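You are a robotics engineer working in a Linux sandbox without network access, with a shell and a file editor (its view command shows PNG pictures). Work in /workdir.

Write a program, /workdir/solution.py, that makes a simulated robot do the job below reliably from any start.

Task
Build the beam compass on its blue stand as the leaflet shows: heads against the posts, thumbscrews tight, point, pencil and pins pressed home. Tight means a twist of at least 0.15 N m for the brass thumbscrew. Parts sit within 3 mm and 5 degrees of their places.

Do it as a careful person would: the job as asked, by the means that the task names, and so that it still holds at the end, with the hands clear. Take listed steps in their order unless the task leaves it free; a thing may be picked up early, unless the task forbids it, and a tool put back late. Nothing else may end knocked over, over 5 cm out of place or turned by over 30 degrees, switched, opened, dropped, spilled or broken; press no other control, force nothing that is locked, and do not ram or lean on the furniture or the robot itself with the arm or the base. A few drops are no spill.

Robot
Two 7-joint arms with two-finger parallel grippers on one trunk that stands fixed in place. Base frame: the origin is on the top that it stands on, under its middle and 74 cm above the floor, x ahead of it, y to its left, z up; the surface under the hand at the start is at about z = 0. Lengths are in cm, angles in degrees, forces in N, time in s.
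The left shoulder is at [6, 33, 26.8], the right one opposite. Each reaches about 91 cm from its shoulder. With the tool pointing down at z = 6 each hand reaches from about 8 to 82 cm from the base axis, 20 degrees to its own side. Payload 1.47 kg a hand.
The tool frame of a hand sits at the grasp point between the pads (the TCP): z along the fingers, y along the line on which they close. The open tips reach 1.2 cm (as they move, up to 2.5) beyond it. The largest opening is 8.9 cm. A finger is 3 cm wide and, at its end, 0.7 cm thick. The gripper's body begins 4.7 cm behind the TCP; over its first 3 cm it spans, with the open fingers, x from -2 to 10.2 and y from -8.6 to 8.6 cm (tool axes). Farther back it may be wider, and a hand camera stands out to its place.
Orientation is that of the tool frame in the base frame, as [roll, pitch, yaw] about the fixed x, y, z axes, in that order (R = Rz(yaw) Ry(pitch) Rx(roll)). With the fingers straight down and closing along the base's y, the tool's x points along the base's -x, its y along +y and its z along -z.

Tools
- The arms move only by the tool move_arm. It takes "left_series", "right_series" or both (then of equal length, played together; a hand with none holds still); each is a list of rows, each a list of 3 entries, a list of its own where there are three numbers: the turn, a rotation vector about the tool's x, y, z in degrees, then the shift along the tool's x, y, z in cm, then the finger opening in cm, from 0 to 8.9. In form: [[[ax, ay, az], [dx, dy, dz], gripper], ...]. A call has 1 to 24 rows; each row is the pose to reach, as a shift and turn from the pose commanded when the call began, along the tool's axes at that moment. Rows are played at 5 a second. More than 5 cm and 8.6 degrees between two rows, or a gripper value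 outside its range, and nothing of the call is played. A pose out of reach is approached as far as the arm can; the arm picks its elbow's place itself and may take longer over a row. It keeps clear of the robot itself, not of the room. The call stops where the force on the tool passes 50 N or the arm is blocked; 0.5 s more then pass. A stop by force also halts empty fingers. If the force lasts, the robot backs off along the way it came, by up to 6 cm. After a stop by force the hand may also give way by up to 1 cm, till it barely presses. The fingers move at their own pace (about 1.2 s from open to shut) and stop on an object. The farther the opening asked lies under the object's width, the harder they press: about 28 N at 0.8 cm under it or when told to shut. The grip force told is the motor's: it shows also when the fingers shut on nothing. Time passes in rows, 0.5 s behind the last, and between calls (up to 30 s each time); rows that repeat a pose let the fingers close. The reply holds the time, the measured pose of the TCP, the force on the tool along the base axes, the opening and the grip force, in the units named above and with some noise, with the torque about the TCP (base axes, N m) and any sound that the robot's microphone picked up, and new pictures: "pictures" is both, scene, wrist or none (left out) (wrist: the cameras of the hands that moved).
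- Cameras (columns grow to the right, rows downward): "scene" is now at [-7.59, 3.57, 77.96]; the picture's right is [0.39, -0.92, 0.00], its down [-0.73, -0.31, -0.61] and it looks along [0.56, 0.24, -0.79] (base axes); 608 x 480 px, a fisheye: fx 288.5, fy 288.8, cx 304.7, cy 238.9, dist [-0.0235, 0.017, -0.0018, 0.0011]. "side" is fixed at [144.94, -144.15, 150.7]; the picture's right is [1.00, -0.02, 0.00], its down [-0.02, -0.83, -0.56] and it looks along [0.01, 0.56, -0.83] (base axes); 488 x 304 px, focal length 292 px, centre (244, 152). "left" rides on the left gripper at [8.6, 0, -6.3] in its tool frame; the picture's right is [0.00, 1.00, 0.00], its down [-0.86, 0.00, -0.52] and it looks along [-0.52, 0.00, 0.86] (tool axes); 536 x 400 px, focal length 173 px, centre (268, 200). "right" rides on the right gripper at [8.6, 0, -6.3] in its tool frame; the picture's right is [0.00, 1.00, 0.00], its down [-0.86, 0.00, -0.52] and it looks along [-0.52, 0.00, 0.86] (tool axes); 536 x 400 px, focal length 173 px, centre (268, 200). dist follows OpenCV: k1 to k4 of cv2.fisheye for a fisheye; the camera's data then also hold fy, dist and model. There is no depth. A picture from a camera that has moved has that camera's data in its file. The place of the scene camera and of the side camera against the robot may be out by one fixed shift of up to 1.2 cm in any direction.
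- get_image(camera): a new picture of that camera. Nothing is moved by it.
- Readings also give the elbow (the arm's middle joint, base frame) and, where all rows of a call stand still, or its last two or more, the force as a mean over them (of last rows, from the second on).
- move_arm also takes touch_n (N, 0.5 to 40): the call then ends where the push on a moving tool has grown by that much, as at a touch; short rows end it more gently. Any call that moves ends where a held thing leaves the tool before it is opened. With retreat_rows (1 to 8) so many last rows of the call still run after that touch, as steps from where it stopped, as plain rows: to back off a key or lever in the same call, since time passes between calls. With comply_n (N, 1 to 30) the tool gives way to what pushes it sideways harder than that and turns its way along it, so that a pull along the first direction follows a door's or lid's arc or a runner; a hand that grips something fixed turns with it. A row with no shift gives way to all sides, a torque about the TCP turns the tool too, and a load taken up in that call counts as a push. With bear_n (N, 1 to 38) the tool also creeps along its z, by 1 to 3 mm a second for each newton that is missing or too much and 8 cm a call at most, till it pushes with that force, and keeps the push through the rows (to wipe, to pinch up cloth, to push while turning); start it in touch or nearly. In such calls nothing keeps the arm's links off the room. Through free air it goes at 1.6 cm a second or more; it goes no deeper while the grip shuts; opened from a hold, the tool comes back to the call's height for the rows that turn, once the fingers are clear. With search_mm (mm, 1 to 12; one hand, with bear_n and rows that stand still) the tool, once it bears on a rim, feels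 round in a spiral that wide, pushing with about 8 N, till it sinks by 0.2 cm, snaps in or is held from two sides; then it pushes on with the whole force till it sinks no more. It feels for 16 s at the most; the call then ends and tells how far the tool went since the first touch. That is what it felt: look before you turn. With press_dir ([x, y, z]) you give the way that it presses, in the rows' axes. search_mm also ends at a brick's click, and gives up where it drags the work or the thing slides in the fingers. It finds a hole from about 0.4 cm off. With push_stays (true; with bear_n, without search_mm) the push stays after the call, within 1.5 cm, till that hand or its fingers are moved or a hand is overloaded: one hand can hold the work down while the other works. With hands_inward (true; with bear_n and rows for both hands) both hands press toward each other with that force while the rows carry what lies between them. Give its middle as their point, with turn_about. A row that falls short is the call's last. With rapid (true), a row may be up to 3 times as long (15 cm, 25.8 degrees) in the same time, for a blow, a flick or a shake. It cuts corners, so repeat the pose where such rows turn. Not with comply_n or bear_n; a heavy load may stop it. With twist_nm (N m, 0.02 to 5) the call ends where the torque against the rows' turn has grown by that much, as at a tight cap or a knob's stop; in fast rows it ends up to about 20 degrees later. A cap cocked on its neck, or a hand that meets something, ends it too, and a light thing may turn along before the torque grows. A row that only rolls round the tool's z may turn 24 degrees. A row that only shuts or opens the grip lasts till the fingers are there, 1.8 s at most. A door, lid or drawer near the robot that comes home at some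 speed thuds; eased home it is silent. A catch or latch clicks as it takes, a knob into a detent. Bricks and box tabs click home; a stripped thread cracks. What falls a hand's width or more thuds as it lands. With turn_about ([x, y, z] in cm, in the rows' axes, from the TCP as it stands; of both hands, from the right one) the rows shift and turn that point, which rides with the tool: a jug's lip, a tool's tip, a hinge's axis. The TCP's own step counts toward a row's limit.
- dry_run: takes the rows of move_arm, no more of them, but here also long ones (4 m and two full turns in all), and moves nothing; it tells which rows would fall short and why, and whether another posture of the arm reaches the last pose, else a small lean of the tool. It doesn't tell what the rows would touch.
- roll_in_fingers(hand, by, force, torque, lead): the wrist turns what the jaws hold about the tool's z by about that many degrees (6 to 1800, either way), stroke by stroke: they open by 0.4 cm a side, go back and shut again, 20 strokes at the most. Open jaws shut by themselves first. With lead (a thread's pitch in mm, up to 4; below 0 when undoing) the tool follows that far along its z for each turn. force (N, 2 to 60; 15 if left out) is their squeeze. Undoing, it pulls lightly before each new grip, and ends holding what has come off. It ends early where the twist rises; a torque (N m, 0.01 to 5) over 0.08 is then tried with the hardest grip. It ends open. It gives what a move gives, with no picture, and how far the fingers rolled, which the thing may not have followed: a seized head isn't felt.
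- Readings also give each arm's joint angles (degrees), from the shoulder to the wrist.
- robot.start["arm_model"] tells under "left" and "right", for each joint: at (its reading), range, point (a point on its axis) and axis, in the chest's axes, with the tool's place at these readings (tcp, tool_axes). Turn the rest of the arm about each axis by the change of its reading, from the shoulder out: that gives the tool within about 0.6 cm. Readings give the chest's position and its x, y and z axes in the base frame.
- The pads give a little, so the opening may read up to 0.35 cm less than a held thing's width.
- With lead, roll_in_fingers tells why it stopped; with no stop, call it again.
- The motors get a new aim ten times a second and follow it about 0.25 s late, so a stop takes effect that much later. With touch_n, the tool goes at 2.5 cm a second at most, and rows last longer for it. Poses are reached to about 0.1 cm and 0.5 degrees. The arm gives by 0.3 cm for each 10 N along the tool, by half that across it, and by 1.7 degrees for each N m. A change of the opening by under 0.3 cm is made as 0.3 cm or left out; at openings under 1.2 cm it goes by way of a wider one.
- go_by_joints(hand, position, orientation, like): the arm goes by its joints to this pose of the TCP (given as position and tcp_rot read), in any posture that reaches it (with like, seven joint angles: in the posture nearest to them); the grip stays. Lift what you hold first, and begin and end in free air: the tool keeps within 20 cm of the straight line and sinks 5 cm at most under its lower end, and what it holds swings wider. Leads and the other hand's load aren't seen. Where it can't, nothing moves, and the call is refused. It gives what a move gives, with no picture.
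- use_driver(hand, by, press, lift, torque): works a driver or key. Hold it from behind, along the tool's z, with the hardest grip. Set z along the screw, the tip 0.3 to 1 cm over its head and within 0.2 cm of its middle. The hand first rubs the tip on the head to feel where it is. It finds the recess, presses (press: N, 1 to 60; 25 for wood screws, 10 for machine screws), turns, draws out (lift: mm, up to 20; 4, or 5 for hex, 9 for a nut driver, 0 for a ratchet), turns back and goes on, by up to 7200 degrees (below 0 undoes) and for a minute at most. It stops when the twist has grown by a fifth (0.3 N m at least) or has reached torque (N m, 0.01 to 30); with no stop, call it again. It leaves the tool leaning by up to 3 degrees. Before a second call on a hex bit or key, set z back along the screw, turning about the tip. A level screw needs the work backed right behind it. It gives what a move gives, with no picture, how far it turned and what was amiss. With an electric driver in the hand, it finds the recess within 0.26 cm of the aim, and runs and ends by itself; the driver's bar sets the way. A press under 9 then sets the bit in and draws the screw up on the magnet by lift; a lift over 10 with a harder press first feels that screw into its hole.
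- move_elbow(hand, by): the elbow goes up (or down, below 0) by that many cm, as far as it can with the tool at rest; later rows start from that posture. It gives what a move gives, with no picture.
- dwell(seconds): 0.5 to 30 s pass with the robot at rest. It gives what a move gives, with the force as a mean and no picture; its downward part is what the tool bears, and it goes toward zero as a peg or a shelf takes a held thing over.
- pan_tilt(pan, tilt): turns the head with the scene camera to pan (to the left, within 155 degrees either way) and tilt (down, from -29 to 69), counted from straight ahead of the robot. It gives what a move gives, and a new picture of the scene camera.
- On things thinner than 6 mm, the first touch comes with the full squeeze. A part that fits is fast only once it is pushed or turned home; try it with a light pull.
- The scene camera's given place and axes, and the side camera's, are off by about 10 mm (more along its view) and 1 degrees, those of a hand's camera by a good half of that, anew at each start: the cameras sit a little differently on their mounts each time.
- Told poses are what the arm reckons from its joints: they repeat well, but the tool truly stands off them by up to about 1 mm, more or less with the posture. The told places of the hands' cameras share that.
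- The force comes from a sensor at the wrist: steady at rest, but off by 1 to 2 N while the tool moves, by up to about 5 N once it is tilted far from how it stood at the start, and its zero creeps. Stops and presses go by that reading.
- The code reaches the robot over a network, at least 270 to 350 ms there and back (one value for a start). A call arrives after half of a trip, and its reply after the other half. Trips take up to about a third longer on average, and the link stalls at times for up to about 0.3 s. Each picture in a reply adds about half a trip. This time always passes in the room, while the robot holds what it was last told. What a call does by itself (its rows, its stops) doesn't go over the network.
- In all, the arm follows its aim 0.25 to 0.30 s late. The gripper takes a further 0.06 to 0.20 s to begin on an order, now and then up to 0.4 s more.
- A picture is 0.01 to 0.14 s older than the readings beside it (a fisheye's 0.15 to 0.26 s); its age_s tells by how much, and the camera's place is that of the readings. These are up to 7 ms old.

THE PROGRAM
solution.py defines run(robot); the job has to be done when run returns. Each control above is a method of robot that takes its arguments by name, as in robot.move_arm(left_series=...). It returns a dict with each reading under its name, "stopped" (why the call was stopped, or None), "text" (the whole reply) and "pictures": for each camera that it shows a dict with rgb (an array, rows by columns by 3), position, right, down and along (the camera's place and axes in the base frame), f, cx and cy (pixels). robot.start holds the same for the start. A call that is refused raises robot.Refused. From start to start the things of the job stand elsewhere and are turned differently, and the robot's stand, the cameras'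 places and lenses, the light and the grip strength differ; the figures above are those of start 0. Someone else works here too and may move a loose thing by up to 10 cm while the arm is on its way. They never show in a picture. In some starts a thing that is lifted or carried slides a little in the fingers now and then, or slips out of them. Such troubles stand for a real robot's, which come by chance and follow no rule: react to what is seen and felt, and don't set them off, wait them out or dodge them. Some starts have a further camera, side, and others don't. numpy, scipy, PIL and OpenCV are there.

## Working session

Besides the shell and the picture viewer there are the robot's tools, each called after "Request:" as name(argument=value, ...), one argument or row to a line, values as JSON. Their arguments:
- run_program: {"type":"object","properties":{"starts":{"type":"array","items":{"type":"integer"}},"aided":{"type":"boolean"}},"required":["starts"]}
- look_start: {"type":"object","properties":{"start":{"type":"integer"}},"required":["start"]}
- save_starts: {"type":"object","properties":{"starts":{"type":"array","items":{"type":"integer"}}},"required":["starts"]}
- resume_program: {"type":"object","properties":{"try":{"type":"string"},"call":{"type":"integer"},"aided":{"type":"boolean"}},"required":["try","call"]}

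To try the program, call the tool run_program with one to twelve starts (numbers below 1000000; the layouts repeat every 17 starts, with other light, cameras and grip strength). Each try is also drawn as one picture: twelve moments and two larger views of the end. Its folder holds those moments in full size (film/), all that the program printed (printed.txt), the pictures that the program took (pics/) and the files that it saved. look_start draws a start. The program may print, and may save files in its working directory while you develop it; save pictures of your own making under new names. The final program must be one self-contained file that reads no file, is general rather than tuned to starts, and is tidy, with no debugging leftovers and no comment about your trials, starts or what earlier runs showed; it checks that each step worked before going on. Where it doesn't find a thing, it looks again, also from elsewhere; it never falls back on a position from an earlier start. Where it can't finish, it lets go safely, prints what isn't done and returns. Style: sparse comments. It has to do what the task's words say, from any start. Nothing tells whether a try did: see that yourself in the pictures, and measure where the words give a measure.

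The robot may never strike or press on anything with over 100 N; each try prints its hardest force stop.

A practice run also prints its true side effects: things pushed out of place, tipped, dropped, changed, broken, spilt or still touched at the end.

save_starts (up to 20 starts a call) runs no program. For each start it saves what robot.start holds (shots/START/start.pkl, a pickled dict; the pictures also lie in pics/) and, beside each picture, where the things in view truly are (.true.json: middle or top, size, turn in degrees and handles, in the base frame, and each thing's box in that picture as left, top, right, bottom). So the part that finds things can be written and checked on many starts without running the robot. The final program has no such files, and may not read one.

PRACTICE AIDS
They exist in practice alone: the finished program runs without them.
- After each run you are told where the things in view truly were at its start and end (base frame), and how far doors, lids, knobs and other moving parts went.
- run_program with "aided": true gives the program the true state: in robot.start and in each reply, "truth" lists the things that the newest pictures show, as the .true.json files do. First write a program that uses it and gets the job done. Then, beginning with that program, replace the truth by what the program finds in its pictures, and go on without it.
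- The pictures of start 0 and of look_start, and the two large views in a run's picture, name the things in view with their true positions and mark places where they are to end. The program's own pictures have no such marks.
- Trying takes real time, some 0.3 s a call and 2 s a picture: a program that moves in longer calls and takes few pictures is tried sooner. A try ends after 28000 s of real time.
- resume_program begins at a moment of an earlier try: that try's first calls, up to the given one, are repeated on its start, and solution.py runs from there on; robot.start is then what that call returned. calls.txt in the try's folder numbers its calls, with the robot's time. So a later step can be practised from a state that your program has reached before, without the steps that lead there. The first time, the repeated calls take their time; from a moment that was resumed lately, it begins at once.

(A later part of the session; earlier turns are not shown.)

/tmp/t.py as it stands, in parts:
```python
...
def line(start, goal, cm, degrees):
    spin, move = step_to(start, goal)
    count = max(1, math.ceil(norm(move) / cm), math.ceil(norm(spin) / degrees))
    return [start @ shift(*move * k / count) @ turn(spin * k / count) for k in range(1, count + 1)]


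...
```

```bash
cd /workdir && cat src/b_arm.py && cat dev/xworld.py dev/c1.py dev/fake.py
```

```text
# ---------------------------------------------------------------- arms

OPEN = 8.9
GIVE = np.array([.015, .015, .03])
# Balls (ahead, inward, up, radius) round links 1 to 6, from the shoulder, with all joints at zero.
LINKS = [[(0, 6.5, 0, 6.2), (4.9, 10.9, 0, 1.7), (-4.9, 10.9, 0, 1.7)],
         [(0, 6.2, 5, 6.4), (0, 5.5, 10, 6.4), (0, 3, 15, 6), (0, 0, 20, 5.5)],
         [(2, 0, 27, 7.5)],
         [(4, 0, 33, 8), (0, 0, 41, 6.5), (-2.5, 0, 48, 5.5)],
         [(-2.5, 0, 55, 5.5), (-2.5, 0, 63.6, 7)],
         [(-10.1, 0, 63.6, 5.5), (-10.1, 0, 70, 4.5)]]
PALM = [(0, 2.5, -7.3, 3.2), (0, -2.5, -7.3, 3.2), (0, 1.5, -12, 4.3), (0, -1.5, -12, 4.3), (0, 0, -16, 4.8),
        (-3.8, 0, -10, 2.7), (9, 0, -7.4, 3), (6, 0, -10.5, 1.6)]


def tip(opening):
    """How far the fingertips reach beyond the TCP."""
    return math.sqrt(5.5 ** 2 - (opening / 2 - .9) ** 2) - 2.95


def hand_balls(opening):
    half, end = opening / 2, tip(opening)
    outline = [(.3, .3, .35), (.3, 1.1, .35), (.6, 2.2, .65), (.7, 3.4, .8), (1.4, 4.8, 1), (2.4, 6.3, 1.2), (3.4, 7.6, 1.4)]
    fingers = [(x * (1.6 - r), y * (half + out), end - back, r)
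               for out, back, r in outline for y in (-1, 1) for x in ((-1, -.5, 0, .5, 1) if r < .5 else (-1, 0, 1))]
    return np.array(fingers + PALM)


class Chain:
    """Kinematics of one arm, for many postures at once."""

    def __init__(self, model, chest):
        self.low, self.high = np.array(model['range'], float).T
        self.points, self.axes = np.array(model['point']) + chest, unit(np.array(model['axis'], float))
        self.tool = shift(*np.array(model['tcp']) + chest)
        self.tool[:3, :3] = Rotation.from_matrix(np.array(model['tool_axes']).T).as_matrix()
        self.twists = np.zeros((7, 4, 4))
        self.twists[:, :3, :3] = np.cross(np.eye(3), self.axes[:, None])
        self.twists[:, :3, 3] = np.cross(self.points, self.axes)
        self.zero = np.array(model['at'], float)
        upright = self.links(np.zeros(7))
        shoulder = place(upright[0], self.points[1])
        mirror = np.array([1, -np.sign(shoulder[1]), 1, 1])
        self.balls = [carry(inverse(link) @ shift(*shoulder), np.array(balls) * mirror)
                      for link, balls in zip(upright, LINKS)]

    def links(self, joints):
        angles = np.radians(joints - self.zero)[..., None, None]
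        frames = np.eye(4) + np.sin(angles) * self.twists + (1 - np.cos(angles)) * (self.twists @ self.twists)
        for k in range(1, 7):
            frames[..., k, :, :] = frames[..., k - 1, :, :] @ frames[..., k, :, :]
        return frames

    def pose(self, joints):
        return self.links(joints)[..., 6, :, :] @ self.tool

    def body(self, joints):
        frames = self.links(joints)
        return np.concatenate([carry(frames[..., k, :, :], balls) for k, balls in enumerate(self.balls)], -2)

    def solve(self, pose, joints, rounds):
        """Least joint motion toward the pose; also tells which postures got there."""
        joints = joints.copy()
        for _ in range(rounds):
            frames = self.links(joints)
            tool = frames[:, 6] @ self.tool
            axes = np.einsum('nkij,kj->nki', frames[..., :3, :3], self.axes)
            points = np.einsum('nkij,kj->nki', frames[..., :3, :3], self.points) + frames[..., :3, 3]
            spin = np.cross(tool[:, :3, :3], pose[:3, :3], axisa=1, axisb=0).sum(1) / 2
            error = np.hstack([pose[:3, 3] - tool[:, :3, 3], 20 * spin])
            jacobian = np.concatenate([np.cross(axes, tool[:, None, :3, 3] - points), 20 * axes], -1)
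            square = np.swapaxes(jacobian, 1, 2) @ jacobian + .3 * np.eye(6)
            change = np.degrees(jacobian @ np.linalg.solve(square, error[..., None]))[..., 0]
            joints += change / np.maximum(1, np.abs(change).max(1) / 25)[:, None]
        return joints, np.abs(self.pose(joints) - pose).max((1, 2)) < .02

    def postures(self, pose, near):
        seeds = [[j1, j2, j3, 115, j5, j6, j7]
                 for j1, j2, j3 in ((20, 0, 0), (45, -5, -25), (70, -20, -50), (95, -35, -70), (120, -45, -80),
                                    (145, -45, -100), (60, 30, -45), (85, 30, -75))
                 for j5, j6 in ((0, 70), (90, 80), (-90, 80), (0, -40)) for j7 in (-120, 0, 120)]
        joints, good = self.solve(pose, np.array(seeds + [near], float), 30)
        joints = wrap(joints[good])
        joints = joints[(self.margin(joints) > 3) & (joints[:, 0] > 15)]
        return joints[np.unique(np.round(joints / 12), axis=0, return_index=True)[1]]

    def margin(self, joints):
        return np.minimum(joints - self.low, self.high - joints).min(-1)


class Arm:
    def __init__(self, robot, side, world):
        self.robot, self.side, self.world = robot, side, world
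        self.sign = 1 if side == 'left' else -1
        self.chain = Chain(robot.start['arm_model'][side], np.array(robot.start['chest position']))
        self.opening, self.load, self.other, self.camera = OPEN, np.zeros((0, 4)), None, np.eye(4)
        self.read(robot.start)

    def read(self, reply):
        self.reply = reply
        self.pose = shift(*reply[self.side + '_position'])
        self.pose[:3, :3] = Rotation.from_euler('xyz', reply[self.side + '_tcp_rot'], degrees=True).as_matrix()
        self.joints = np.array(reply[self.side + '_joint angles'], float)
        self.force = np.array(reply[self.side + '_contact_force'], float)
        self.width, self.aim = reply[self.side + '_width'], self.pose
        return reply

    def play(self, poses, **options):
        """Rows count from the commanded pose, so that is tracked beside the measured one."""
        rows = [[*(part.tolist() for part in step_to(self.aim, pose)), self.opening] for pose in poses]
        stopped = self.read(self.robot.move_arm(**{self.side + '_series': rows}, **options))['stopped']
        spin, move = step_to(poses[-1], self.pose)
        trust = 1 if stopped or 'bear_n' in options or 'comply_n' in options or norm(move) > .2 or norm(spin) > 1 else .3
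        self.aim = poses[-1] @ shift(*move * trust) @ turn(spin * trust)
        return stopped

    def move(self, goal, cm=3., hold=1, **options):
        """Straight to the goal; tells why it stopped early, if it did."""
        while True:
            poses = line(self.aim, goal, cm, 7.5) + [goal] * hold
            stopped = self.play(poses[:24], **options)
            if stopped or len(poses) <= 24:
                return stopped

    def go(self, goal, cm=3.):
        stopped = self.move(goal, cm)
        if stopped:
            raise Trouble(f'the {self.side} hand was stopped: {stopped}')

    def settle(self, goal, cm=2.):
        for _ in range(3):
            self.go(goal, cm)
            spin, move = step_to(self.pose, goal)
            if norm(move) < .07 and norm(spin) < .35:
                return
        if norm(move) > .3 or norm(spin) > 2:
            raise Trouble(f'the {self.side} hand falls short of its aim')

    def grip(self, opening):
        rows = 2 + math.ceil(abs(opening - self.width) * .7)
        self.opening = float(opening)
        self.play([self.aim] * rows)

    def bear(self, newtons, rows, way=-Z, **options):
        stopped = self.play([self.aim] * rows, bear_n=newtons, press_dir=(way @ self.aim[:3, :3]).tolist(), **options)
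        if not stopped:
            self.aim = self.aim @ shift(*-(self.force @ self.aim[:3, :3]) * GIVE)
        return stopped

    def balls(self, joints):
        hand = np.vstack([hand_balls(self.opening), self.load])
        return np.concatenate([self.chain.body(joints), carry(self.chain.pose(joints), hand)], -2)

    def obstacles(self):
        other = self.other.balls(self.other.joints)
        return self.world.blocks() + [(shift(*ball[:3]), np.full(3, ball[3])) for ball in other if ball[3] > 1.3]

    def strain(self, joints, blocks):
        """Cost of postures: near a joint's limit, folded up, or close to something."""
        room = clearance(self.chain.body(joints), blocks)
        margin = self.chain.margin(joints)
        return (np.maximum(0, 25 - margin) ** 2 / 8 + np.maximum(0, joints[..., 3] - 145) / 2
                + 8 * np.maximum(0, 4 - room) ** 2 + 1000 * ((room < 0) | (margin < 4)))

    def follow(self, joints, poses, blocks):
        """Postures along straight moves through the poses, and the worst cost on the way."""
        track, lost = [joints], np.zeros(len(joints), bool)
        for start, goal in zip(poses, poses[1:]):
            for pose in line(start, goal, 4, 12):
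                joints, good = self.chain.solve(pose, joints, 4)
                track.append(joints)
                lost |= ~good
        track = np.array(track)
        return track, self.strain(track, blocks).max(0) + 1000 * lost

    def options(self, poses, blocks):
        """Postures at the first pose from which the others can be reached, best first."""
        joints = self.chain.postures(poses[0], self.joints)
        if not len(joints):
            return joints, np.zeros(0)
        cost = (self.follow(joints, poses, blocks)[1] + (np.abs(joints[:, 0] - 80) + np.abs(joints[:, 2] + 55)) / 15
                + 15 * (joints[:, 5] < 15))
        order = np.argsort(cost)
        return joints[order], cost[order]

    def effort(self, *poses):
        return min(self.options(poses, self.obstacles())[1], default=1000.)

    def reach(self, *poses, detours=2):
        """Through free air to the first pose, in a posture that suits the moves to the others."""
        blocks = self.obstacles()
        joints, cost = self.options(poses, blocks)
        if not len(joints) or cost[0] >= 1000:
            raise Trouble(f'the {self.side} arm has no posture for a move')
        hand = np.vstack([hand_balls(self.opening), self.load])
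        needed = min(1.5, clearance(carry(np.array([self.pose, poses[0]]), hand), blocks).min() - .1)
        straight = np.array(line(self.pose, poses[0], 1.5, 6))
        if (clearance(carry(straight, hand), blocks).min() > needed and self.joints[0] > 15
                and self.follow(self.joints[None], (self.pose,) + poses, blocks)[1][0] < cost[0] + 4):
            return self.go(poses[0], 4.)
        joints, cost = joints[cost < cost[0] + 40][:16], cost[cost < cost[0] + 40][:16]
        track = self.joints + np.linspace(0, 1, 25)[:, None, None] * (joints - self.joints)
        body = self.chain.body(track)
        room, shoulder = clearance(body, blocks), clearance(body[..., :len(LINKS[0]), :], blocks).min(0)
        free = ((room.min(0) > np.minimum(min(1, room[0, 0] - .3), shoulder - .3))
                & (clearance(carry(self.chain.pose(track), hand), blocks).min(0) > needed))
        cost = cost + np.abs(joints - self.joints).max(1) / 15 + 4 * np.maximum(0, np.minimum(3, shoulder) - room.min(0)) ** 2
        for posture in joints[free][np.argsort(cost[free])][:3]:
            try:
                self.read(self.robot.go_by_joints(hand=self.side, position=poses[0][:3, 3].tolist(),
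                                                  orientation=euler(poses[0]), like=posture.tolist()))
            except self.robot.Refused:
                continue
            if self.reply['stopped']:
                raise Trouble(f'the {self.side} arm was stopped: {self.reply["stopped"]}')
            self.aim = poses[0]
            return
        if not detours:
            raise Trouble(f'the {self.side} arm finds no free way')
        if detours == 2:
            self.go(shift(z=np.clip(24 - self.pose[2, 3], 0, 10)) @ self.pose)
        else:
            self.reach(shift(z=np.clip(30 - poses[0][2, 3], 0, 12)) @ poses[0], *poses, detours=0)
            return self.go(poses[0])
        self.reach(*poses, detours=detours - 1)

    def park(self):
        self.reach(shift(40, 38 * self.sign, 28) @ down(0))


import pickle
np.set_printoptions(suppress=True, precision=2, linewidth=200)
class XWorld:
    def __init__(s, yc, yl):
        s.S = S = shift(39, yc, 0); I = np.eye(4)
        s.b = [block(I,(-50,-99,-9),(99,99,.9)),block(shift(26.8,yl,.9)@turn(Y*-30),(-.4,-22,0),(0,22,29.8)),block(I,(-50,73,0),(99,99,99)),block(I,(-50,-99,0),(-22,99,99)),
               block(S,(-4,-15,0),(5,15,2.1)),block(S,(-1.5,-12.7,0),(4.5,12.7,5.7)),block(S,(-1.5,-9,0),(1.5,9,8.2))]
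        for k in (-1,1): s.b += [block(S@shift(9.5,23*k),(-.9,-.9,0),(.9,.9,8.9)), block(S@shift(-.5,31*k),(-.8,-.8,0),(.8,.8,2.7))]
    def blocks(s): return s.b
def truth(r, word, near=None):
    ts=[t for t in r['truth'] if word in t['name']]
    if near is not None: ts.sort(key=lambda t: norm(np.array(t['centre'])-near))
    return ts[0] if ts else None
def show(tag, a):
    r=a.reply; print(tag, 't', r['time'], a.pose[:3,3], np.array(euler(a.pose)), 'F', a.force, 'M', r[a.side+'_moment'], 'w', a.width, r[a.side+'_gripper_force'], (r['stopped'] or '')[:75], *[l[:200] for l in r['text'].split('\n') if not l.startswith(('time','left','right','chest','head','stopped','taken'))])
def setup(robot, yc, yl):
    if 'arm_model' not in robot.start: print('no model in start', list(robot.start))
    w=XWorld(yc,yl); L,R=Arm(robot,'left',w),Arm(robot,'right',w); L.other,R.other=R,L
    return w,L,R
LOG=[]
def snap(robot, a, tag, words=()):
    r=robot.get_image(camera=a.side); LOG.append(dict(tag=tag,side=a.side,pose=a.pose.copy(),width=a.width,pic=r['pictures'][a.side],truth=r.get('truth')))
    pickle.dump(LOG,open('log.pkl','wb'))
    for t in r.get('truth') or []:
        if any(w in t['name'] for w in words): print('   ',tag,t['name'],t['centre'],t['yaw'],t['tilt'])
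    return r
def view(point, distance, yaw, tilt=0.):
    return shift(*point) @ down(yaw, tilt) @ shift(-8.6 + .375 * distance, 0, 6.3 - .927 * distance)
def run(robot):
    w,L,R=setup(robot,0,0); I=np.eye(4)
    w.b[1]=block(shift(26.8,-1,.9)@turn(Y*-30),(-.4,-26.5,0),(0,26.5,29.8))
    w.b=w.b[:4]+[block(I,(25,-50,0),(60,50,9))]
    L.park(); R.park()
    T={}
    def shot(a,tag,pose):
        try: a.reach(pose)
        except Trouble as e: print(tag,e); return
        r=snap(robot,a,tag)
        for t in r['truth']: T[t['name']+('' if not ('screw' in t['name'] or 'pin' in t['name']) else 'LR'[t['centre'][1]<0])]=t
    for a in (L,R):
        s=a.sign
        shot(a,'survey0',view((42,20*s,1),33,0,15)); shot(a,'survey1',view((42,32*s,1),30,90*s,15)); a.park()
    yc=T['compass stand']['centre'][1]; w.b=XWorld(yc,T['compass leaflet']['centre'][1]).b+[block(I,(45,-28,0),(60,28,3.7))]
    for a in (L,R):
        s=a.sign
        for k,(y,d,yaw,tilt) in enumerate(((4,24,0,10),(6,22,90,-5),(3,22,-90,0),(9,20,-120,55),(5,22,-45,-15))):
            shot(a,'cal%d'%k,view((39.5,yc+y*s,3),d,yaw*s,tilt))
        for n,t in list(T.items()):
            c=t['centre']
            if any(x in n for x in ('head','screw','pin','point','pencil')) and (c[1]-yc)*s>0:
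                for yaw in (-20,70): shot(a,n,view(c if c[2]<4 else (c[0],c[1],6),16 if c[2]<4 else 17,yaw*s))
        b=T['compass beam']; shot(a,'beam',view(b['centre'],22,0,10))
        a.park()
    LOG.append(T); pickle.dump(LOG,open('log.pkl','wb'))
class Fake:
    class Refused(Exception): pass
    def __init__(s,n):
        s.start=pickle.load(open(f'shots/{n}/start.pkl','rb')); s.st=dict(s.start); s.t=0
        s.ch={k:Chain(s.start['arm_model'][k],np.array(s.start['chest position'])) for k in ('left','right')}
        s.q={k:np.array(s.start[k+'_joint angles'],float) for k in s.ch}
        s.out()
    def out(s):
        for k in s.ch:
            T=s.ch[k].pose(s.q[k]); s.st.update({k+'_position':T[:3,3].tolist(),k+'_tcp_rot':euler(T),k+'_joint angles':s.q[k].tolist()})
        s.st['stopped']=None; s.st['text']=''; return dict(s.st)
    def move_arm(s,**kw):
        for k in s.ch:
            if k+'_series' in kw:
                T0=s.ch[k].pose(s.q[k])
                for w,d,g in kw[k+'_series']: s.q[k]=s.ch[k].solve(T0@shift(*d)@turn(w),s.q[k][None],6)[0][0]
                s.st[k+'_width']=g
        return s.out()
    def go_by_joints(s,hand,position,orientation,like):
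        print('   jump',hand,s.q[hand].round(),np.round(like)); s.q[hand]=np.array(like); return s.out()
    def get_image(s,camera): return s.out()
```

```bash
cd /workdir && for n in 11 12 0 3 7 9; do echo == $n; cat runs/029_start$n/calls.txt | head -5; cat runs/029_start$n/printed.txt | head -20; done; cat tab.py; python3 tab.py 2>/dev/null | head -60
```

```text
== 11
1 4.1 s go_by_joints
Traceback (most recent call last):
  File "solution.py", line 368, in run
    L.park(); R.park()
    ~~~~~~^^
  File "solution.py", line 333, in park
    self.reach(shift(40, 38 * self.sign, 28) @ down(0))
    ~~~~~~~~~~^^^^^^^^^^^^^^^^^^^^^^^^^^^^^^^^^^^^^^^^^
  File "solution.py", line 320, in reach
    raise Trouble(f'the {self.side} arm was stopped: {self.reply["stopped"]}')
<run_path>.Trouble: the left arm was stopped: stopped (left hand): the arm was blocked (forearm on something outside); the commanded pose is now the measured one
== 12
1 3.5 s go_by_joints
Traceback (most recent call last):
  File "solution.py", line 368, in run
    L.park(); R.park()
    ~~~~~~^^
  File "solution.py", line 333, in park
    self.reach(shift(40, 38 * self.sign, 28) @ down(0))
    ~~~~~~~~~~^^^^^^^^^^^^^^^^^^^^^^^^^^^^^^^^^^^^^^^^^
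  File "solution.py", line 320, in reach
    raise Trouble(f'the {self.side} arm was stopped: {self.reply["stopped"]}')
<run_path>.Trouble: the left arm was stopped: stopped (left hand): the arm was blocked (forearm on something outside); the commanded pose is now the measured one
== 0
1 3.3 s go_by_joints
2 8.3 s go_by_joints
3 10.4 s move_arm
4 10.8 s get_image
5 14.6 s move_arm
== 3
1 4.5 s go_by_joints
2 9.3 s go_by_joints
3 11.6 s move_arm
4 11.9 s get_image
5 15.8 s move_arm
== 7
1 4.5 s go_by_joints
2 9.2 s go_by_joints
3 11.3 s move_arm
4 11.7 s get_image
5 15.7 s move_arm
== 9
1 4.9 s go_by_joints
2 9.6 s go_by_joints
3 11.7 s move_arm
4 12.1 s get_image
5 16.0 s move_arm
dark head cheek the right arm has no posture for a move
dark head cheek the right arm has no posture for a move
clamping barR the right arm has no posture for a move
clamping barR the right arm has no posture for a move
import json,glob,pickle
for s in range(17):
    seen={}
    for f in sorted(glob.glob(f'shots/{s}/pics/*.true.json')):
        for t in json.load(open(f))['things']:
            seen[(t['name'],tuple(t['centre']))]=t
    st=pickle.load(open(f'shots/{s}/start.pkl','rb'))
    print('==',s,st['left_position'],st['right_position'],list(st['pictures']),st['pictures']['left']['f'],st['pictures']['left']['rgb'].shape, st['chest position'])
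    for k,t in sorted(seen.items()):
        print('  ',t['name'],t['centre'],t['size'],t['yaw'],t['tilt'],{a:b for a,b in t.items() if a not in('name','centre','size','yaw','tilt','box','foot_top_z')})
== 0 [49.53, 44.55, 29.17] [43.43, -32.99, 29.28] ['scene', 'right', 'left', 'side'] 173.2 (400, 536, 3) [-0.02, -0.01, 26.8]
   black stop pin [43.8, 33.2, 1.5] [1.2, 1.2, 2.2] 105.0 90 {}
   black stop pin [48.1, -29.3, 1.5] [1.2, 1.2, 2.2] 120.0 90 {}
   blue pencil stub [48.6, 28.0, 4.9] [1.2, 1.2, 8.0] 90.0 1 {}
   brass thumbscrew [33.1, -23.3, 1.7] [2.4, 2.4, 4.2] -160.0 74 {}
   brass thumbscrew [38.5, 36.0, 3.0] [2.4, 2.4, 4.2] 90.0 0 {}
   compass beam [53.7, 2.5, 1.8] [32.4, 1.2, 1.8] 69.0 0 {}
   dark sliding head [32.8, -14.5, 2.7] [3.0, 5.3, 3.6] 43.0 0 {}
   red sliding head [30.1, 21.2, 2.7] [3.0, 5.3, 3.6] 16.0 0 {}
   steel centre point [48.5, -17.9, 4.9] [1.2, 1.2, 8.0] 90.0 1 {}
== 1 [39.28, 36.18, 29.67] [43.37, -33.03, 29.61] ['scene', 'right', 'left', 'side'] 173.2 (400, 536, 3) [0.0, 0.02, 26.8]
   black stop pin [44.2, 43.7, 1.5] [1.2, 1.2, 2.2] -150.0 90 {}
   black stop pin [45.6, -23.3, 1.5] [1.2, 1.2, 2.2] -165.0 90 {}
   blue pencil stub [48.6, 28.0, 4.9] [1.2, 1.2, 8.0] 90.0 1 {}
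   brass thumbscrew [37.1, -31.1, 1.7] [2.4, 2.4, 4.2] 146.0 74 {}
   brass thumbscrew [37.8, 44.0, 1.7] [2.4, 2.4, 4.2] 168.0 74 {}
   compass beam [51.8, 9.2, 1.8] [32.4, 1.2, 1.8] -91.0 0 {}
   compass board [44.5, 5.0, 2.2] [84.0, 32.0, 4.3] 90.0 0 {}
   compass stand [39.5, 5.0, 4.6] [30.0, 9.0, 7.3] 90.0 0 {}
   dark sliding head [34.0, -15.3, 2.7] [3.0, 5.3, 3.6] -121.0 0 {}
   red sliding head [37.1, 28.4, 2.7] [3.0, 5.3, 3.6] 96.0 0 {}
   steel centre point [48.5, -17.9, 4.9] [1.2, 1.2, 8.0] 90.0 1 {}
== 2 [44.55, 48.68, 30.44] [39.04, 2.75, 36.72] ['scene', 'right', 'left', 'side'] 173.2 (400, 536, 3) [0.01, 0.0, 26.82]
   black stop pin [41.4, -32.3, 1.5] [1.2, 1.2, 2.2] -144.0 90 {}
   black stop pin [47.6, 42.3, 1.5] [1.2, 1.2, 2.2] -176.0 90 {}
   blue pencil stub [48.6, 28.0, 4.9] [1.2, 1.2, 8.0] 90.0 1 {}
   brass thumbscrew [33.7, -33.5, 1.7] [2.4, 2.4, 4.2] 166.0 74 {}
   brass thumbscrew [37.3, 41.5, 1.7] [2.4, 2.4, 4.2] 75.0 74 {}
   compass beam [54.0, 5.0, 2.7] [32.4, 1.2, 1.8] 90.0 0 {}
   compass board [44.5, 5.0, 2.2] [84.0, 32.0, 4.3] 90.0 0 {}
   compass leaflet [17.0, -1.1, 13.3] [42.0, 19.3, 26.5] 91.0 0 {}
   compass stand [39.5, 5.0, 4.6] [30.0, 9.0, 7.3] 90.0 0 {}
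   dark sliding head [31.6, -18.9, 2.7] [3.0, 5.3, 3.6] 110.0 0 {}
   red sliding head [31.0, 30.6, 2.7] [3.0, 5.3, 3.6] 92.0 0 {}
   steel centre point [48.5, -18.0, 4.9] [1.2, 1.2, 8.0] 90.0 1 {}
== 3 [38.02, 26.32, 28.71] [50.32, -9.68, 26.1] ['scene', 'right', 'left', 'side'] 173.2 (400, 536, 3) [-0.0, -0.01, 26.79]
   black stop pin [42.6, -37.2, 1.5] [1.2, 1.2, 2.2] 170.0 90 {}
   black stop pin [48.5, 34.7, 1.5] [1.2, 1.2, 2.2] 127.0 90 {}
   blue pencil stub [48.6, 23.0, 4.9] [1.2, 1.2, 8.0] 90.0 1 {}
   brass thumbscrew [37.4, -37.7, 1.7] [2.4, 2.4, 4.2] -13.0 74 {}
   brass thumbscrew [37.8, 35.2, 1.7] [2.4, 2.4, 4.2] 116.0 74 {}
   compass beam [52.3, 2.1, 2.4] [32.4, 1.2, 1.8] -105.0 2 {}
   compass board [44.5, 0.0, 2.2] [84.0, 32.0, 4.3] 90.0 0 {}
   compass leaflet [16.4, -1.1, 13.3] [42.0, 19.3, 26.5] 91.0 0 {}
   compass stand [39.5, 0.0, 4.6] [30.0, 9.0, 7.3] 90.0 0 {}
   dark sliding head [33.3, -29.4, 2.7] [3.0, 5.3, 3.6] -159.0 0 {}
   red sliding head [31.1, 26.9, 2.7] [3.0, 5.3, 3.6] -14.0 0 {}
   steel centre point [48.5, -23.0, 4.9] [1.2, 1.2, 8.0] 90.0 1 {}
== 4 [39.89, 31.74, 26.92] [45.99, -5.16, 26.37] ['scene', 'right', 'left', 'side'] 173.2 (400, 536, 3) [-0.01, 0.01, 26.8]
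   black stop pin [44.4, 42.6, 1.5] [1.2, 1.2, 2.2] -120.0 90 {}
   black stop pin [44.8, -34.5, 1.5] [1.2, 1.2, 2.2] -98.0 90 {}
   blue pencil stub [48.6, 28.0, 4.9] [1.2, 1.2, 8.0] 90.0 1 {}
   brass thumbscrew [35.4, -30.5, 1.7] [2.4, 2.4, 4.2] -57.0 74 {}
   brass thumbscrew [36.0, 37.3, 1.7] [2.4, 2.4, 4.2] -164.0 74 {}
   compass beam [51.9, 0.2, 2.3] [32.4, 1.2, 1.8] 82.0 2 {}
   compass board [44.5, 5.0, 2.2] [84.0, 32.0, 4.3] 90.0 0 {}
   compass leaflet [16.6, 0.3, 13.3] [42.0, 19.3, 26.5] 90.0 0 {}
   compass stand [39.5, 5.0, 4.6] [30.0, 9.0, 7.3] 90.0 0 {}
   dark sliding head [39.4, -16.2, 2.7] [3.0, 5.3, 3.6] -160.0 0 {}
   red sliding head [32.4, 28.2, 2.7] [3.0, 5.3, 3.6] -159.0 0 {}
```

View /workdir/start0/pics/000_side.png

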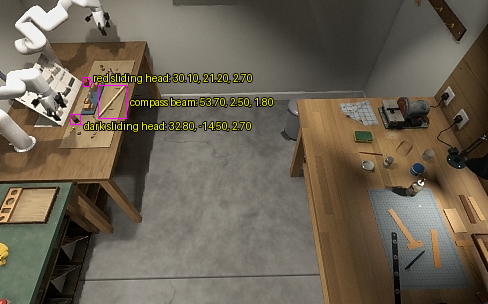

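View /workdir/start0/pics/000_scene.png

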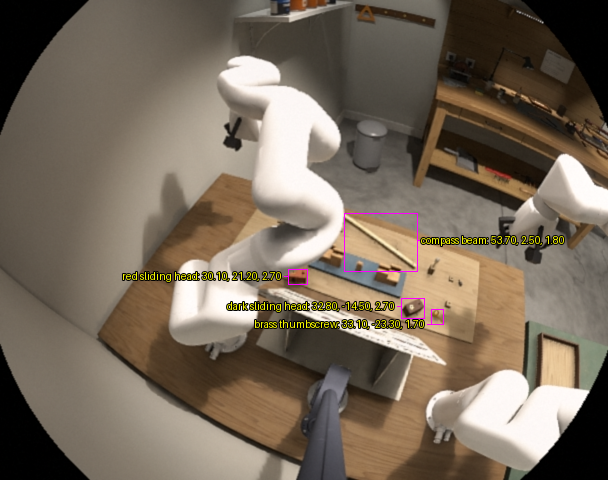

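```bash
cd /workdir && python3 tab.py | grep -E "==|stand|leaflet" | cut -c1-150; cat dev/up.py dev/meas.py dev/m2.py dev/dump.py; ls shots/11/pics runs/029_start11 runs/029_start11/film; python3 dev/up.py d/o.png 1 3 shots/{11,12,3,0,1,2}/pics/*scene.png
```

```text
== 0 [49.53, 44.55, 29.17] [43.43, -32.99, 29.28] ['scene', 'right', 'left', 'side'] 173.2 (400, 536, 3) [-0.02, -0.01, 26.8]
== 1 [39.28, 36.18, 29.67] [43.37, -33.03, 29.61] ['scene', 'right', 'left', 'side'] 173.2 (400, 536, 3) [0.0, 0.02, 26.8]
   compass stand [39.5, 5.0, 4.6] [30.0, 9.0, 7.3] 90.0 0 {}
== 2 [44.55, 48.68, 30.44] [39.04, 2.75, 36.72] ['scene', 'right', 'left', 'side'] 173.2 (400, 536, 3) [0.01, 0.0, 26.82]
   compass leaflet [17.0, -1.1, 13.3] [42.0, 19.3, 26.5] 91.0 0 {}
   compass stand [39.5, 5.0, 4.6] [30.0, 9.0, 7.3] 90.0 0 {}
== 3 [38.02, 26.32, 28.71] [50.32, -9.68, 26.1] ['scene', 'right', 'left', 'side'] 173.2 (400, 536, 3) [-0.0, -0.01, 26.79]
   compass leaflet [16.4, -1.1, 13.3] [42.0, 19.3, 26.5] 91.0 0 {}
   compass stand [39.5, 0.0, 4.6] [30.0, 9.0, 7.3] 90.0 0 {}
== 4 [39.89, 31.74, 26.92] [45.99, -5.16, 26.37] ['scene', 'right', 'left', 'side'] 173.2 (400, 536, 3) [-0.01, 0.01, 26.8]
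   compass leaflet [16.6, 0.3, 13.3] [42.0, 19.3, 26.5] 90.0 0 {}
   compass stand [39.5, 5.0, 4.6] [30.0, 9.0, 7.3] 90.0 0 {}
== 5 [39.43, 30.07, 33.09] [46.24, 0.31, 36.18] ['scene', 'right', 'left', 'side'] 173.2 (400, 536, 3) [-0.0, 0.02, 26.81]
   compass leaflet [16.7, 0.4, 13.3] [42.0, 19.3, 26.5] 89.0 0 {}
   compass stand [39.5, 5.0, 4.6] [30.0, 9.0, 7.3] 90.0 0 {}
== 6 [34.43, 30.92, 36.8] [66.52, -33.02, 21.61] ['scene', 'right', 'left', 'side'] 173.2 (400, 536, 3) [0.0, 0.02, 26.79]
   compass leaflet [16.5, 2.8, 13.3] [42.0, 19.3, 26.5] 91.0 0 {}
== 7 [39.0, 24.83, 34.2] [38.09, -9.06, 28.65] ['scene', 'right', 'left', 'side'] 173.2 (400, 536, 3) [-0.02, -0.01, 26.79]
   compass leaflet [16.2, 1.0, 13.3] [42.0, 19.3, 26.5] 88.0 0 {}
   compass stand [39.5, 0.0, 4.6] [30.0, 9.0, 7.3] 90.0 0 {}
== 8 [35.6, 29.58, 33.58] [45.95, -5.71, 34.81] ['scene', 'right', 'left', 'side'] 173.2 (400, 536, 3) [-0.01, -0.0, 26.79]
   compass leaflet [16.1, -2.3, 13.3] [42.0, 19.3, 26.5] 91.0 0 {}
   compass stand [39.5, 0.0, 4.6] [30.0, 9.0, 7.3] 90.0 0 {}
== 9 [48.63, 34.34, 26.28] [43.37, -33.01, 26.29] ['scene', 'right', 'left', 'side'] 173.2 (400, 536, 3) [-0.01, -0.01, 26.8]
   compass stand [39.5, 5.0, 4.6] [30.0, 9.0, 7.3] 90.0 0 {}
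== 10 [34.49, 34.86, 34.94] [66.54, -32.98, 21.54] ['scene', 'right', 'left', 'side'] 173.2 (400, 536, 3) [0.0, 0.0, 26.79]
   compass leaflet [16.8, 2.8, 13.3] [42.0, 19.3, 26.5] 91.0 0 {}
   compass stand [39.5, 5.0, 4.6] [30.0, 9.0, 7.3] 90.0 0 {}
== 11 [43.62, 30.84, 28.94] [44.55, -12.56, 28.58] ['scene', 'right', 'left', 'side'] 173.2 (400, 536, 3) [0.01, 0.0, 26.8]
   compass leaflet [16.5, -5.3, 13.3] [42.0, 19.3, 26.5] 92.0 0 {}
   compass stand [39.5, -5.0, 4.6] [30.0, 9.0, 7.3] 90.0 0 {}
== 12 [38.35, 25.93, 34.62] [37.9, -9.86, 30.28] ['scene', 'right', 'left', 'side'] 173.2 (400, 536, 3) [0.0, 0.02, 26.8]
   compass leaflet [16.2, 2.0, 13.3] [42.0, 19.3, 26.5] 88.0 0 {}
   compass stand [39.5, -5.0, 4.6] [30.0, 9.0, 7.3] 90.0 0 {}
== 13 [41.93, 19.54, 29.05] [43.26, -16.54, 28.62] ['scene', 'right', 'left', 'side'] 173.2 (400, 536, 3) [-0.01, 0.01, 26.81]
   compass leaflet [17.1, -2.9, 13.3] [42.0, 19.3, 26.5] 89.0 0 {}
   compass stand [39.5, -5.0, 4.6] [30.0, 9.0, 7.3] 90.0 0 {}
== 14 [39.85, 35.46, 30.25] [43.34, -32.98, 30.24] ['scene', 'right', 'left', 'side'] 173.2 (400, 536, 3) [-0.0, 0.01, 26.81]
   compass stand [39.5, 5.0, 4.6] [30.0, 9.0, 7.3] 90.0 0 {}
== 15 [33.57, 31.88, 36.22] [66.54, -33.02, 21.66] ['scene', 'right', 'left', 'side'] 173.2 (400, 536, 3) [-0.0, -0.0, 26.81]
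   compass leaflet [16.7, 3.3, 13.3] [42.0, 19.3, 26.5] 92.0 0 {}
   compass stand [39.5, 5.0, 4.6] [30.0, 9.0, 7.3] 90.0 0 {}
== 16 [38.92, 25.06, 31.57] [37.85, -10.02, 33.9] ['scene', 'right', 'left', 'side'] 173.2 (400, 536, 3) [0.0, -0.01, 26.81]
   compass leaflet [16.8, -1.6, 13.3] [42.0, 19.3, 26.5] 91.0 0 {}
   compass stand [39.5, -5.0, 4.6] [30.0, 9.0, 7.3] 90.0 0 {}
import sys,cv2,numpy as np
# up.py out scale cols file[:x0,y0,x1,y1] ...
out,sc,cols=sys.argv[1],float(sys.argv[2]),int(sys.argv[3])
ims=[]
for a in sys.argv[4:]:
    f,*b=a.split(':'); im=cv2.imread(f)
    if im is None: continue
    if b:
        x0,y0,x1,y1=map(int,b[0].split(',')); im=im[y0:y1,x0:x1]
    ims.append(cv2.resize(im,None,fx=sc,fy=sc,interpolation=cv2.INTER_CUBIC))
h=max(i.shape[0] for i in ims); w=max(i.shape[1] for i in ims)
rows=(len(ims)+cols-1)//cols
o=np.zeros((h*rows,w*cols,3),np.uint8)
for k,i in enumerate(ims): o[k//cols*h:k//cols*h+i.shape[0],k%cols*w:k%cols*w+i.shape[1]]=i
cv2.imwrite(out,o)
from ba import *
XR=np.array([0.5792,0.0696,-0.7561,-0.2294,0.1093,-0.8483,0,0,0,0]); XL=np.array([-0.0646,0.1652,0.9317,0.0032,-0.1942,-0.2978,0,0,0,0])
def pic(i):
    s=log[i]['side']; p=dict(log[i]['pictures'][s]); p['position']=p['position']-np.array([0,0,0.124 if s=='right' else 0.02]); return p,(XR if s=='right' else XL)
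def plane(i,o,u,v,ur,vr,s=0.015,gain=1.0):
    p,x=pic(i); U,V=np.meshgrid(np.arange(*ur,s),np.arange(*vr,s))
    P=np.array(o,float)+U[...,None]*np.array(u,float)+V[...,None]*np.array(v,float)
    uv=proj(p,x,P).astype(np.float32)
    im=cv2.remap(p['rgb'][...,::-1].copy(),uv[...,0],uv[...,1],cv2.INTER_CUBIC)
    im=(255*(im/255.)**(1/gain)).astype(np.uint8)
    for a in range(int(np.ceil(ur[0])),int(np.floor(ur[1]))+1):
        for b in range(int(np.ceil(vr[0])),int(np.floor(vr[1]))+1):
            q=(int((a-ur[0])/s),int((b-vr[0])/s)); cv2.drawMarker(im,q,(0,255,0),0,7)
        cv2.putText(im,str(a),(int((a-ur[0])/s),12),0,.45,(0,0,255))
    for b in range(int(np.ceil(vr[0])),int(np.floor(vr[1]))+1): cv2.putText(im,str(b),(2,int((b-vr[0])/s)),0,.45,(0,0,255))
    return im
def tile(ims,cols,out='../v/a.png'):
    h=max(i.shape[0] for i in ims); w=max(i.shape[1] for i in ims); rows=(len(ims)+cols-1)//cols
    o=np.zeros((h*rows,w*cols,3),np.uint8)
    for k,i in enumerate(ims): o[k//cols*h:k//cols*h+i.shape[0],k%cols*w:k%cols*w+i.shape[1]]=i
    cv2.imwrite(out,o)
import pickle,glob,numpy as np,meas
from meas import *
def use(n):
    d=glob.glob(f'/workdir/runs/{n:03d}_*')[0]; L=pickle.load(open(d+'/log.pkl','rb'))
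    meas.log=[dict(side=e['side'],pictures={e['side']:e['pic']}) for e in L]; return L
import sys,pickle,cv2,os,glob
d=glob.glob(f'runs/{int(sys.argv[1]):03d}_*')[0]; log=pickle.load(open(d+'/log.pkl','rb')); os.makedirs('d',exist_ok=True)
for f in glob.glob('d/*'): os.remove(f)
for i,e in enumerate(log): cv2.imwrite(f'd/{i}.png',e['pic']['rgb'][...,::-1]); print(i,e['side'],e['tag'],end='; ')
runs/029_start11:
calls.txt
film
film.png
pics
printed.txt
solution.py

runs/029_start11/film:
00_0s.png
01_0s.png
02_0s.png
03_0s.png
04_0s.png
05_0s.png
06_4s.png
07_4s.png
08_4s.png
09_4s.png
10_4s.png
11_4s.png

shots/11/pics:
000_left.json
000_left.png
000_left.true.json
000_right.json
000_right.png
000_right.true.json
000_scene.json
000_scene.png
000_scene.true.json
000_side.json
000_side.png
000_side.true.json
```

View /workdir/d/o.png

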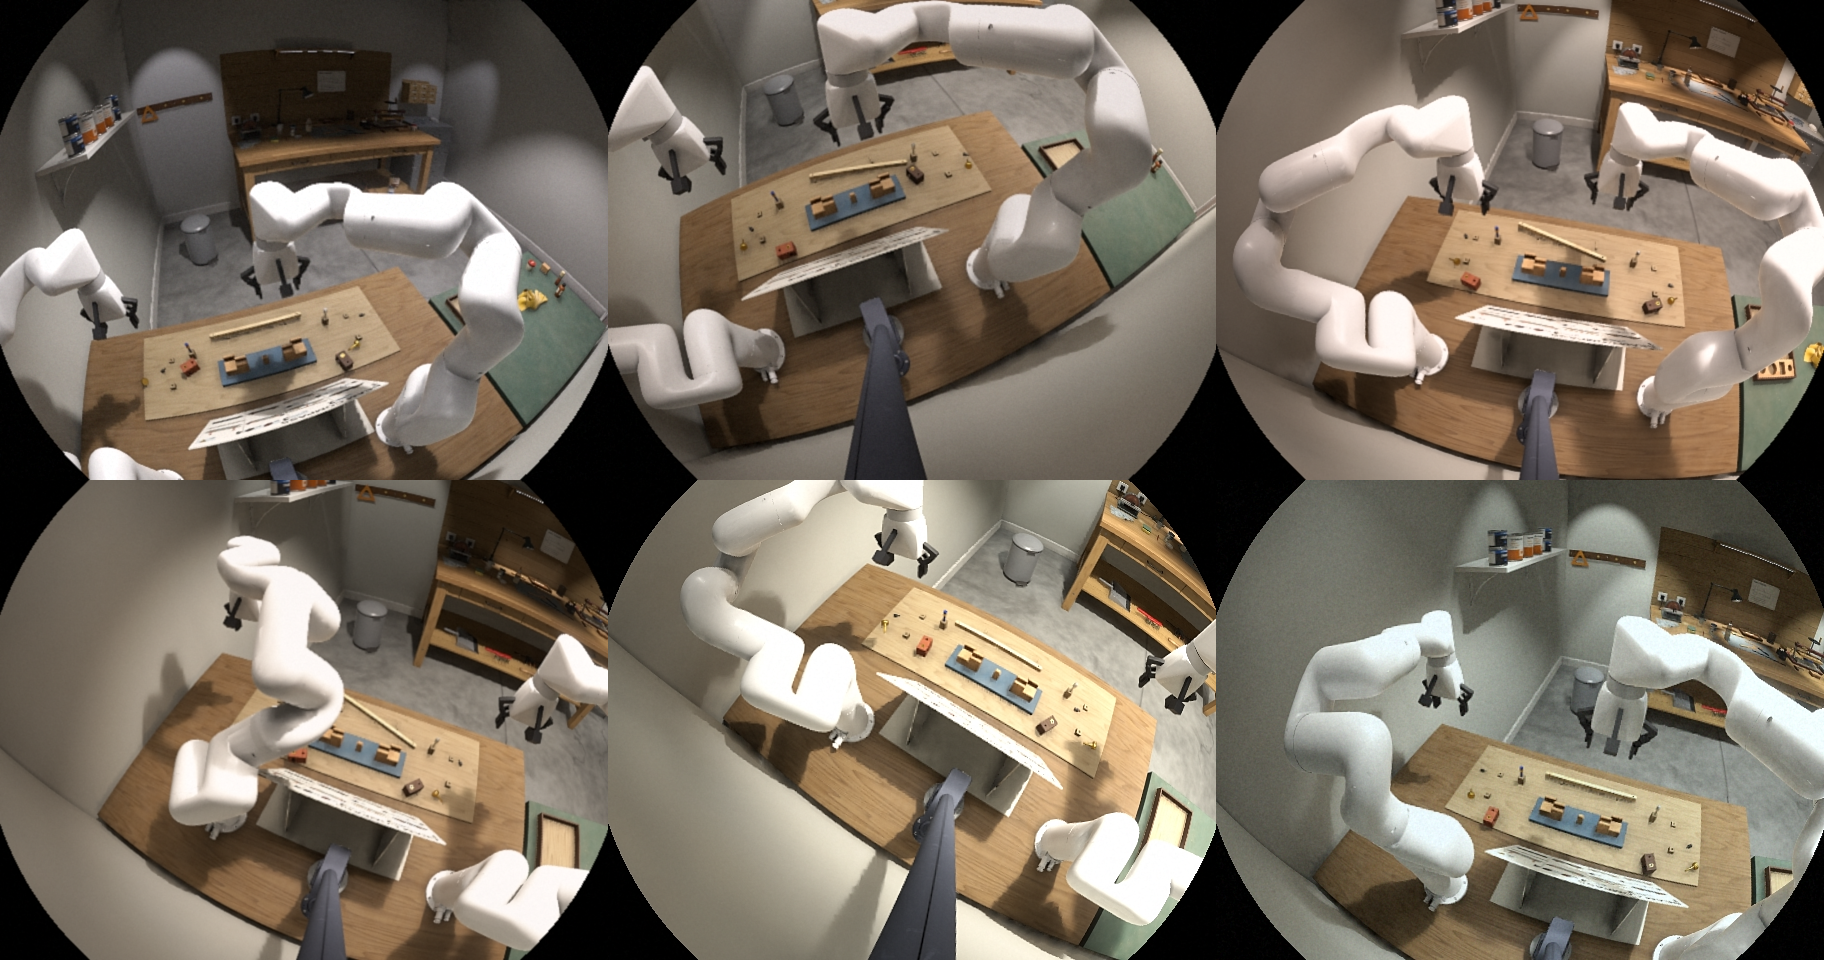

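```bash
cd /workdir && cat > dev/wall.py <<'E'
import pickle,cv2,numpy as np
ims=[]
for n in (1,3,12,11,13,16):
    p=pickle.load(open(f'shots/{n}/start.pkl','rb'))['pictures']['scene']
    if n==1: print({k:v for k,v in p.items() if k!='rgb'})
    s=.25; Yg,Xg=np.meshgrid(np.arange(90,-70,-s),np.arange(80,-35,-s))
    P=np.stack([Xg,Yg,0*Xg],-1)-p['position']; c=P@np.array([p['right'],p['down'],p['along']]).T
    r=np.hypot(c[...,0],c[...,1]); th=np.arctan2(r,c[...,2]); d=p['dist']; td=th*(1+d[0]*th**2+d[1]*th**4+d[2]*th**6+d[3]*th**8)
    u=p['f']*td*c[...,0]/r+p['cx']; v=p['fy']*td*c[...,1]/r+p['cy']
    im=cv2.remap(p['rgb'][...,::-1].copy(),u.astype('f4'),v.astype('f4'),cv2.INTER_LINEAR)
    for y in (60,65,70,75,80): cv2.line(im,(int((90-y)/s),0),(int((90-y)/s),459),(0,255,0) if y%10==0 else (255,0,0),1); cv2.putText(im,str(y),(int((90-y)/s)-8,12),0,.35,(0,0,255))
    for x in (-25,-20,60,65): cv2.line(im,(0,int((80-x)/s)),(639,int((80-x)/s)),(0,255,0) if x%10==0 else (255,0,0),1)
    cv2.putText(im,str(n),(300,20),0,.7,(0,0,255),2); ims.append(im)
cv2.imwrite('d/o.png',np.vstack([np.hstack(ims[:3]),np.hstack(ims[3:])]))
E
python3 dev/wall.py
```

```text
{'position': array([-10.44,   3.51,  75.69]), 'right': array([ 0.5349, -0.8449,  0.    ]), 'down': array([-0.7875, -0.4985, -0.3624]), 'along': array([ 0.3062,  0.1938, -0.932 ]), 'f': 288.5, 'cx': 304.7, 'cy': 238.9, 'fy': 288.8, 'dist': array([-0.0235,  0.017 , -0.0018,  0.0011]), 'model': 'fisheye', 'age_s': 0.202}
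```

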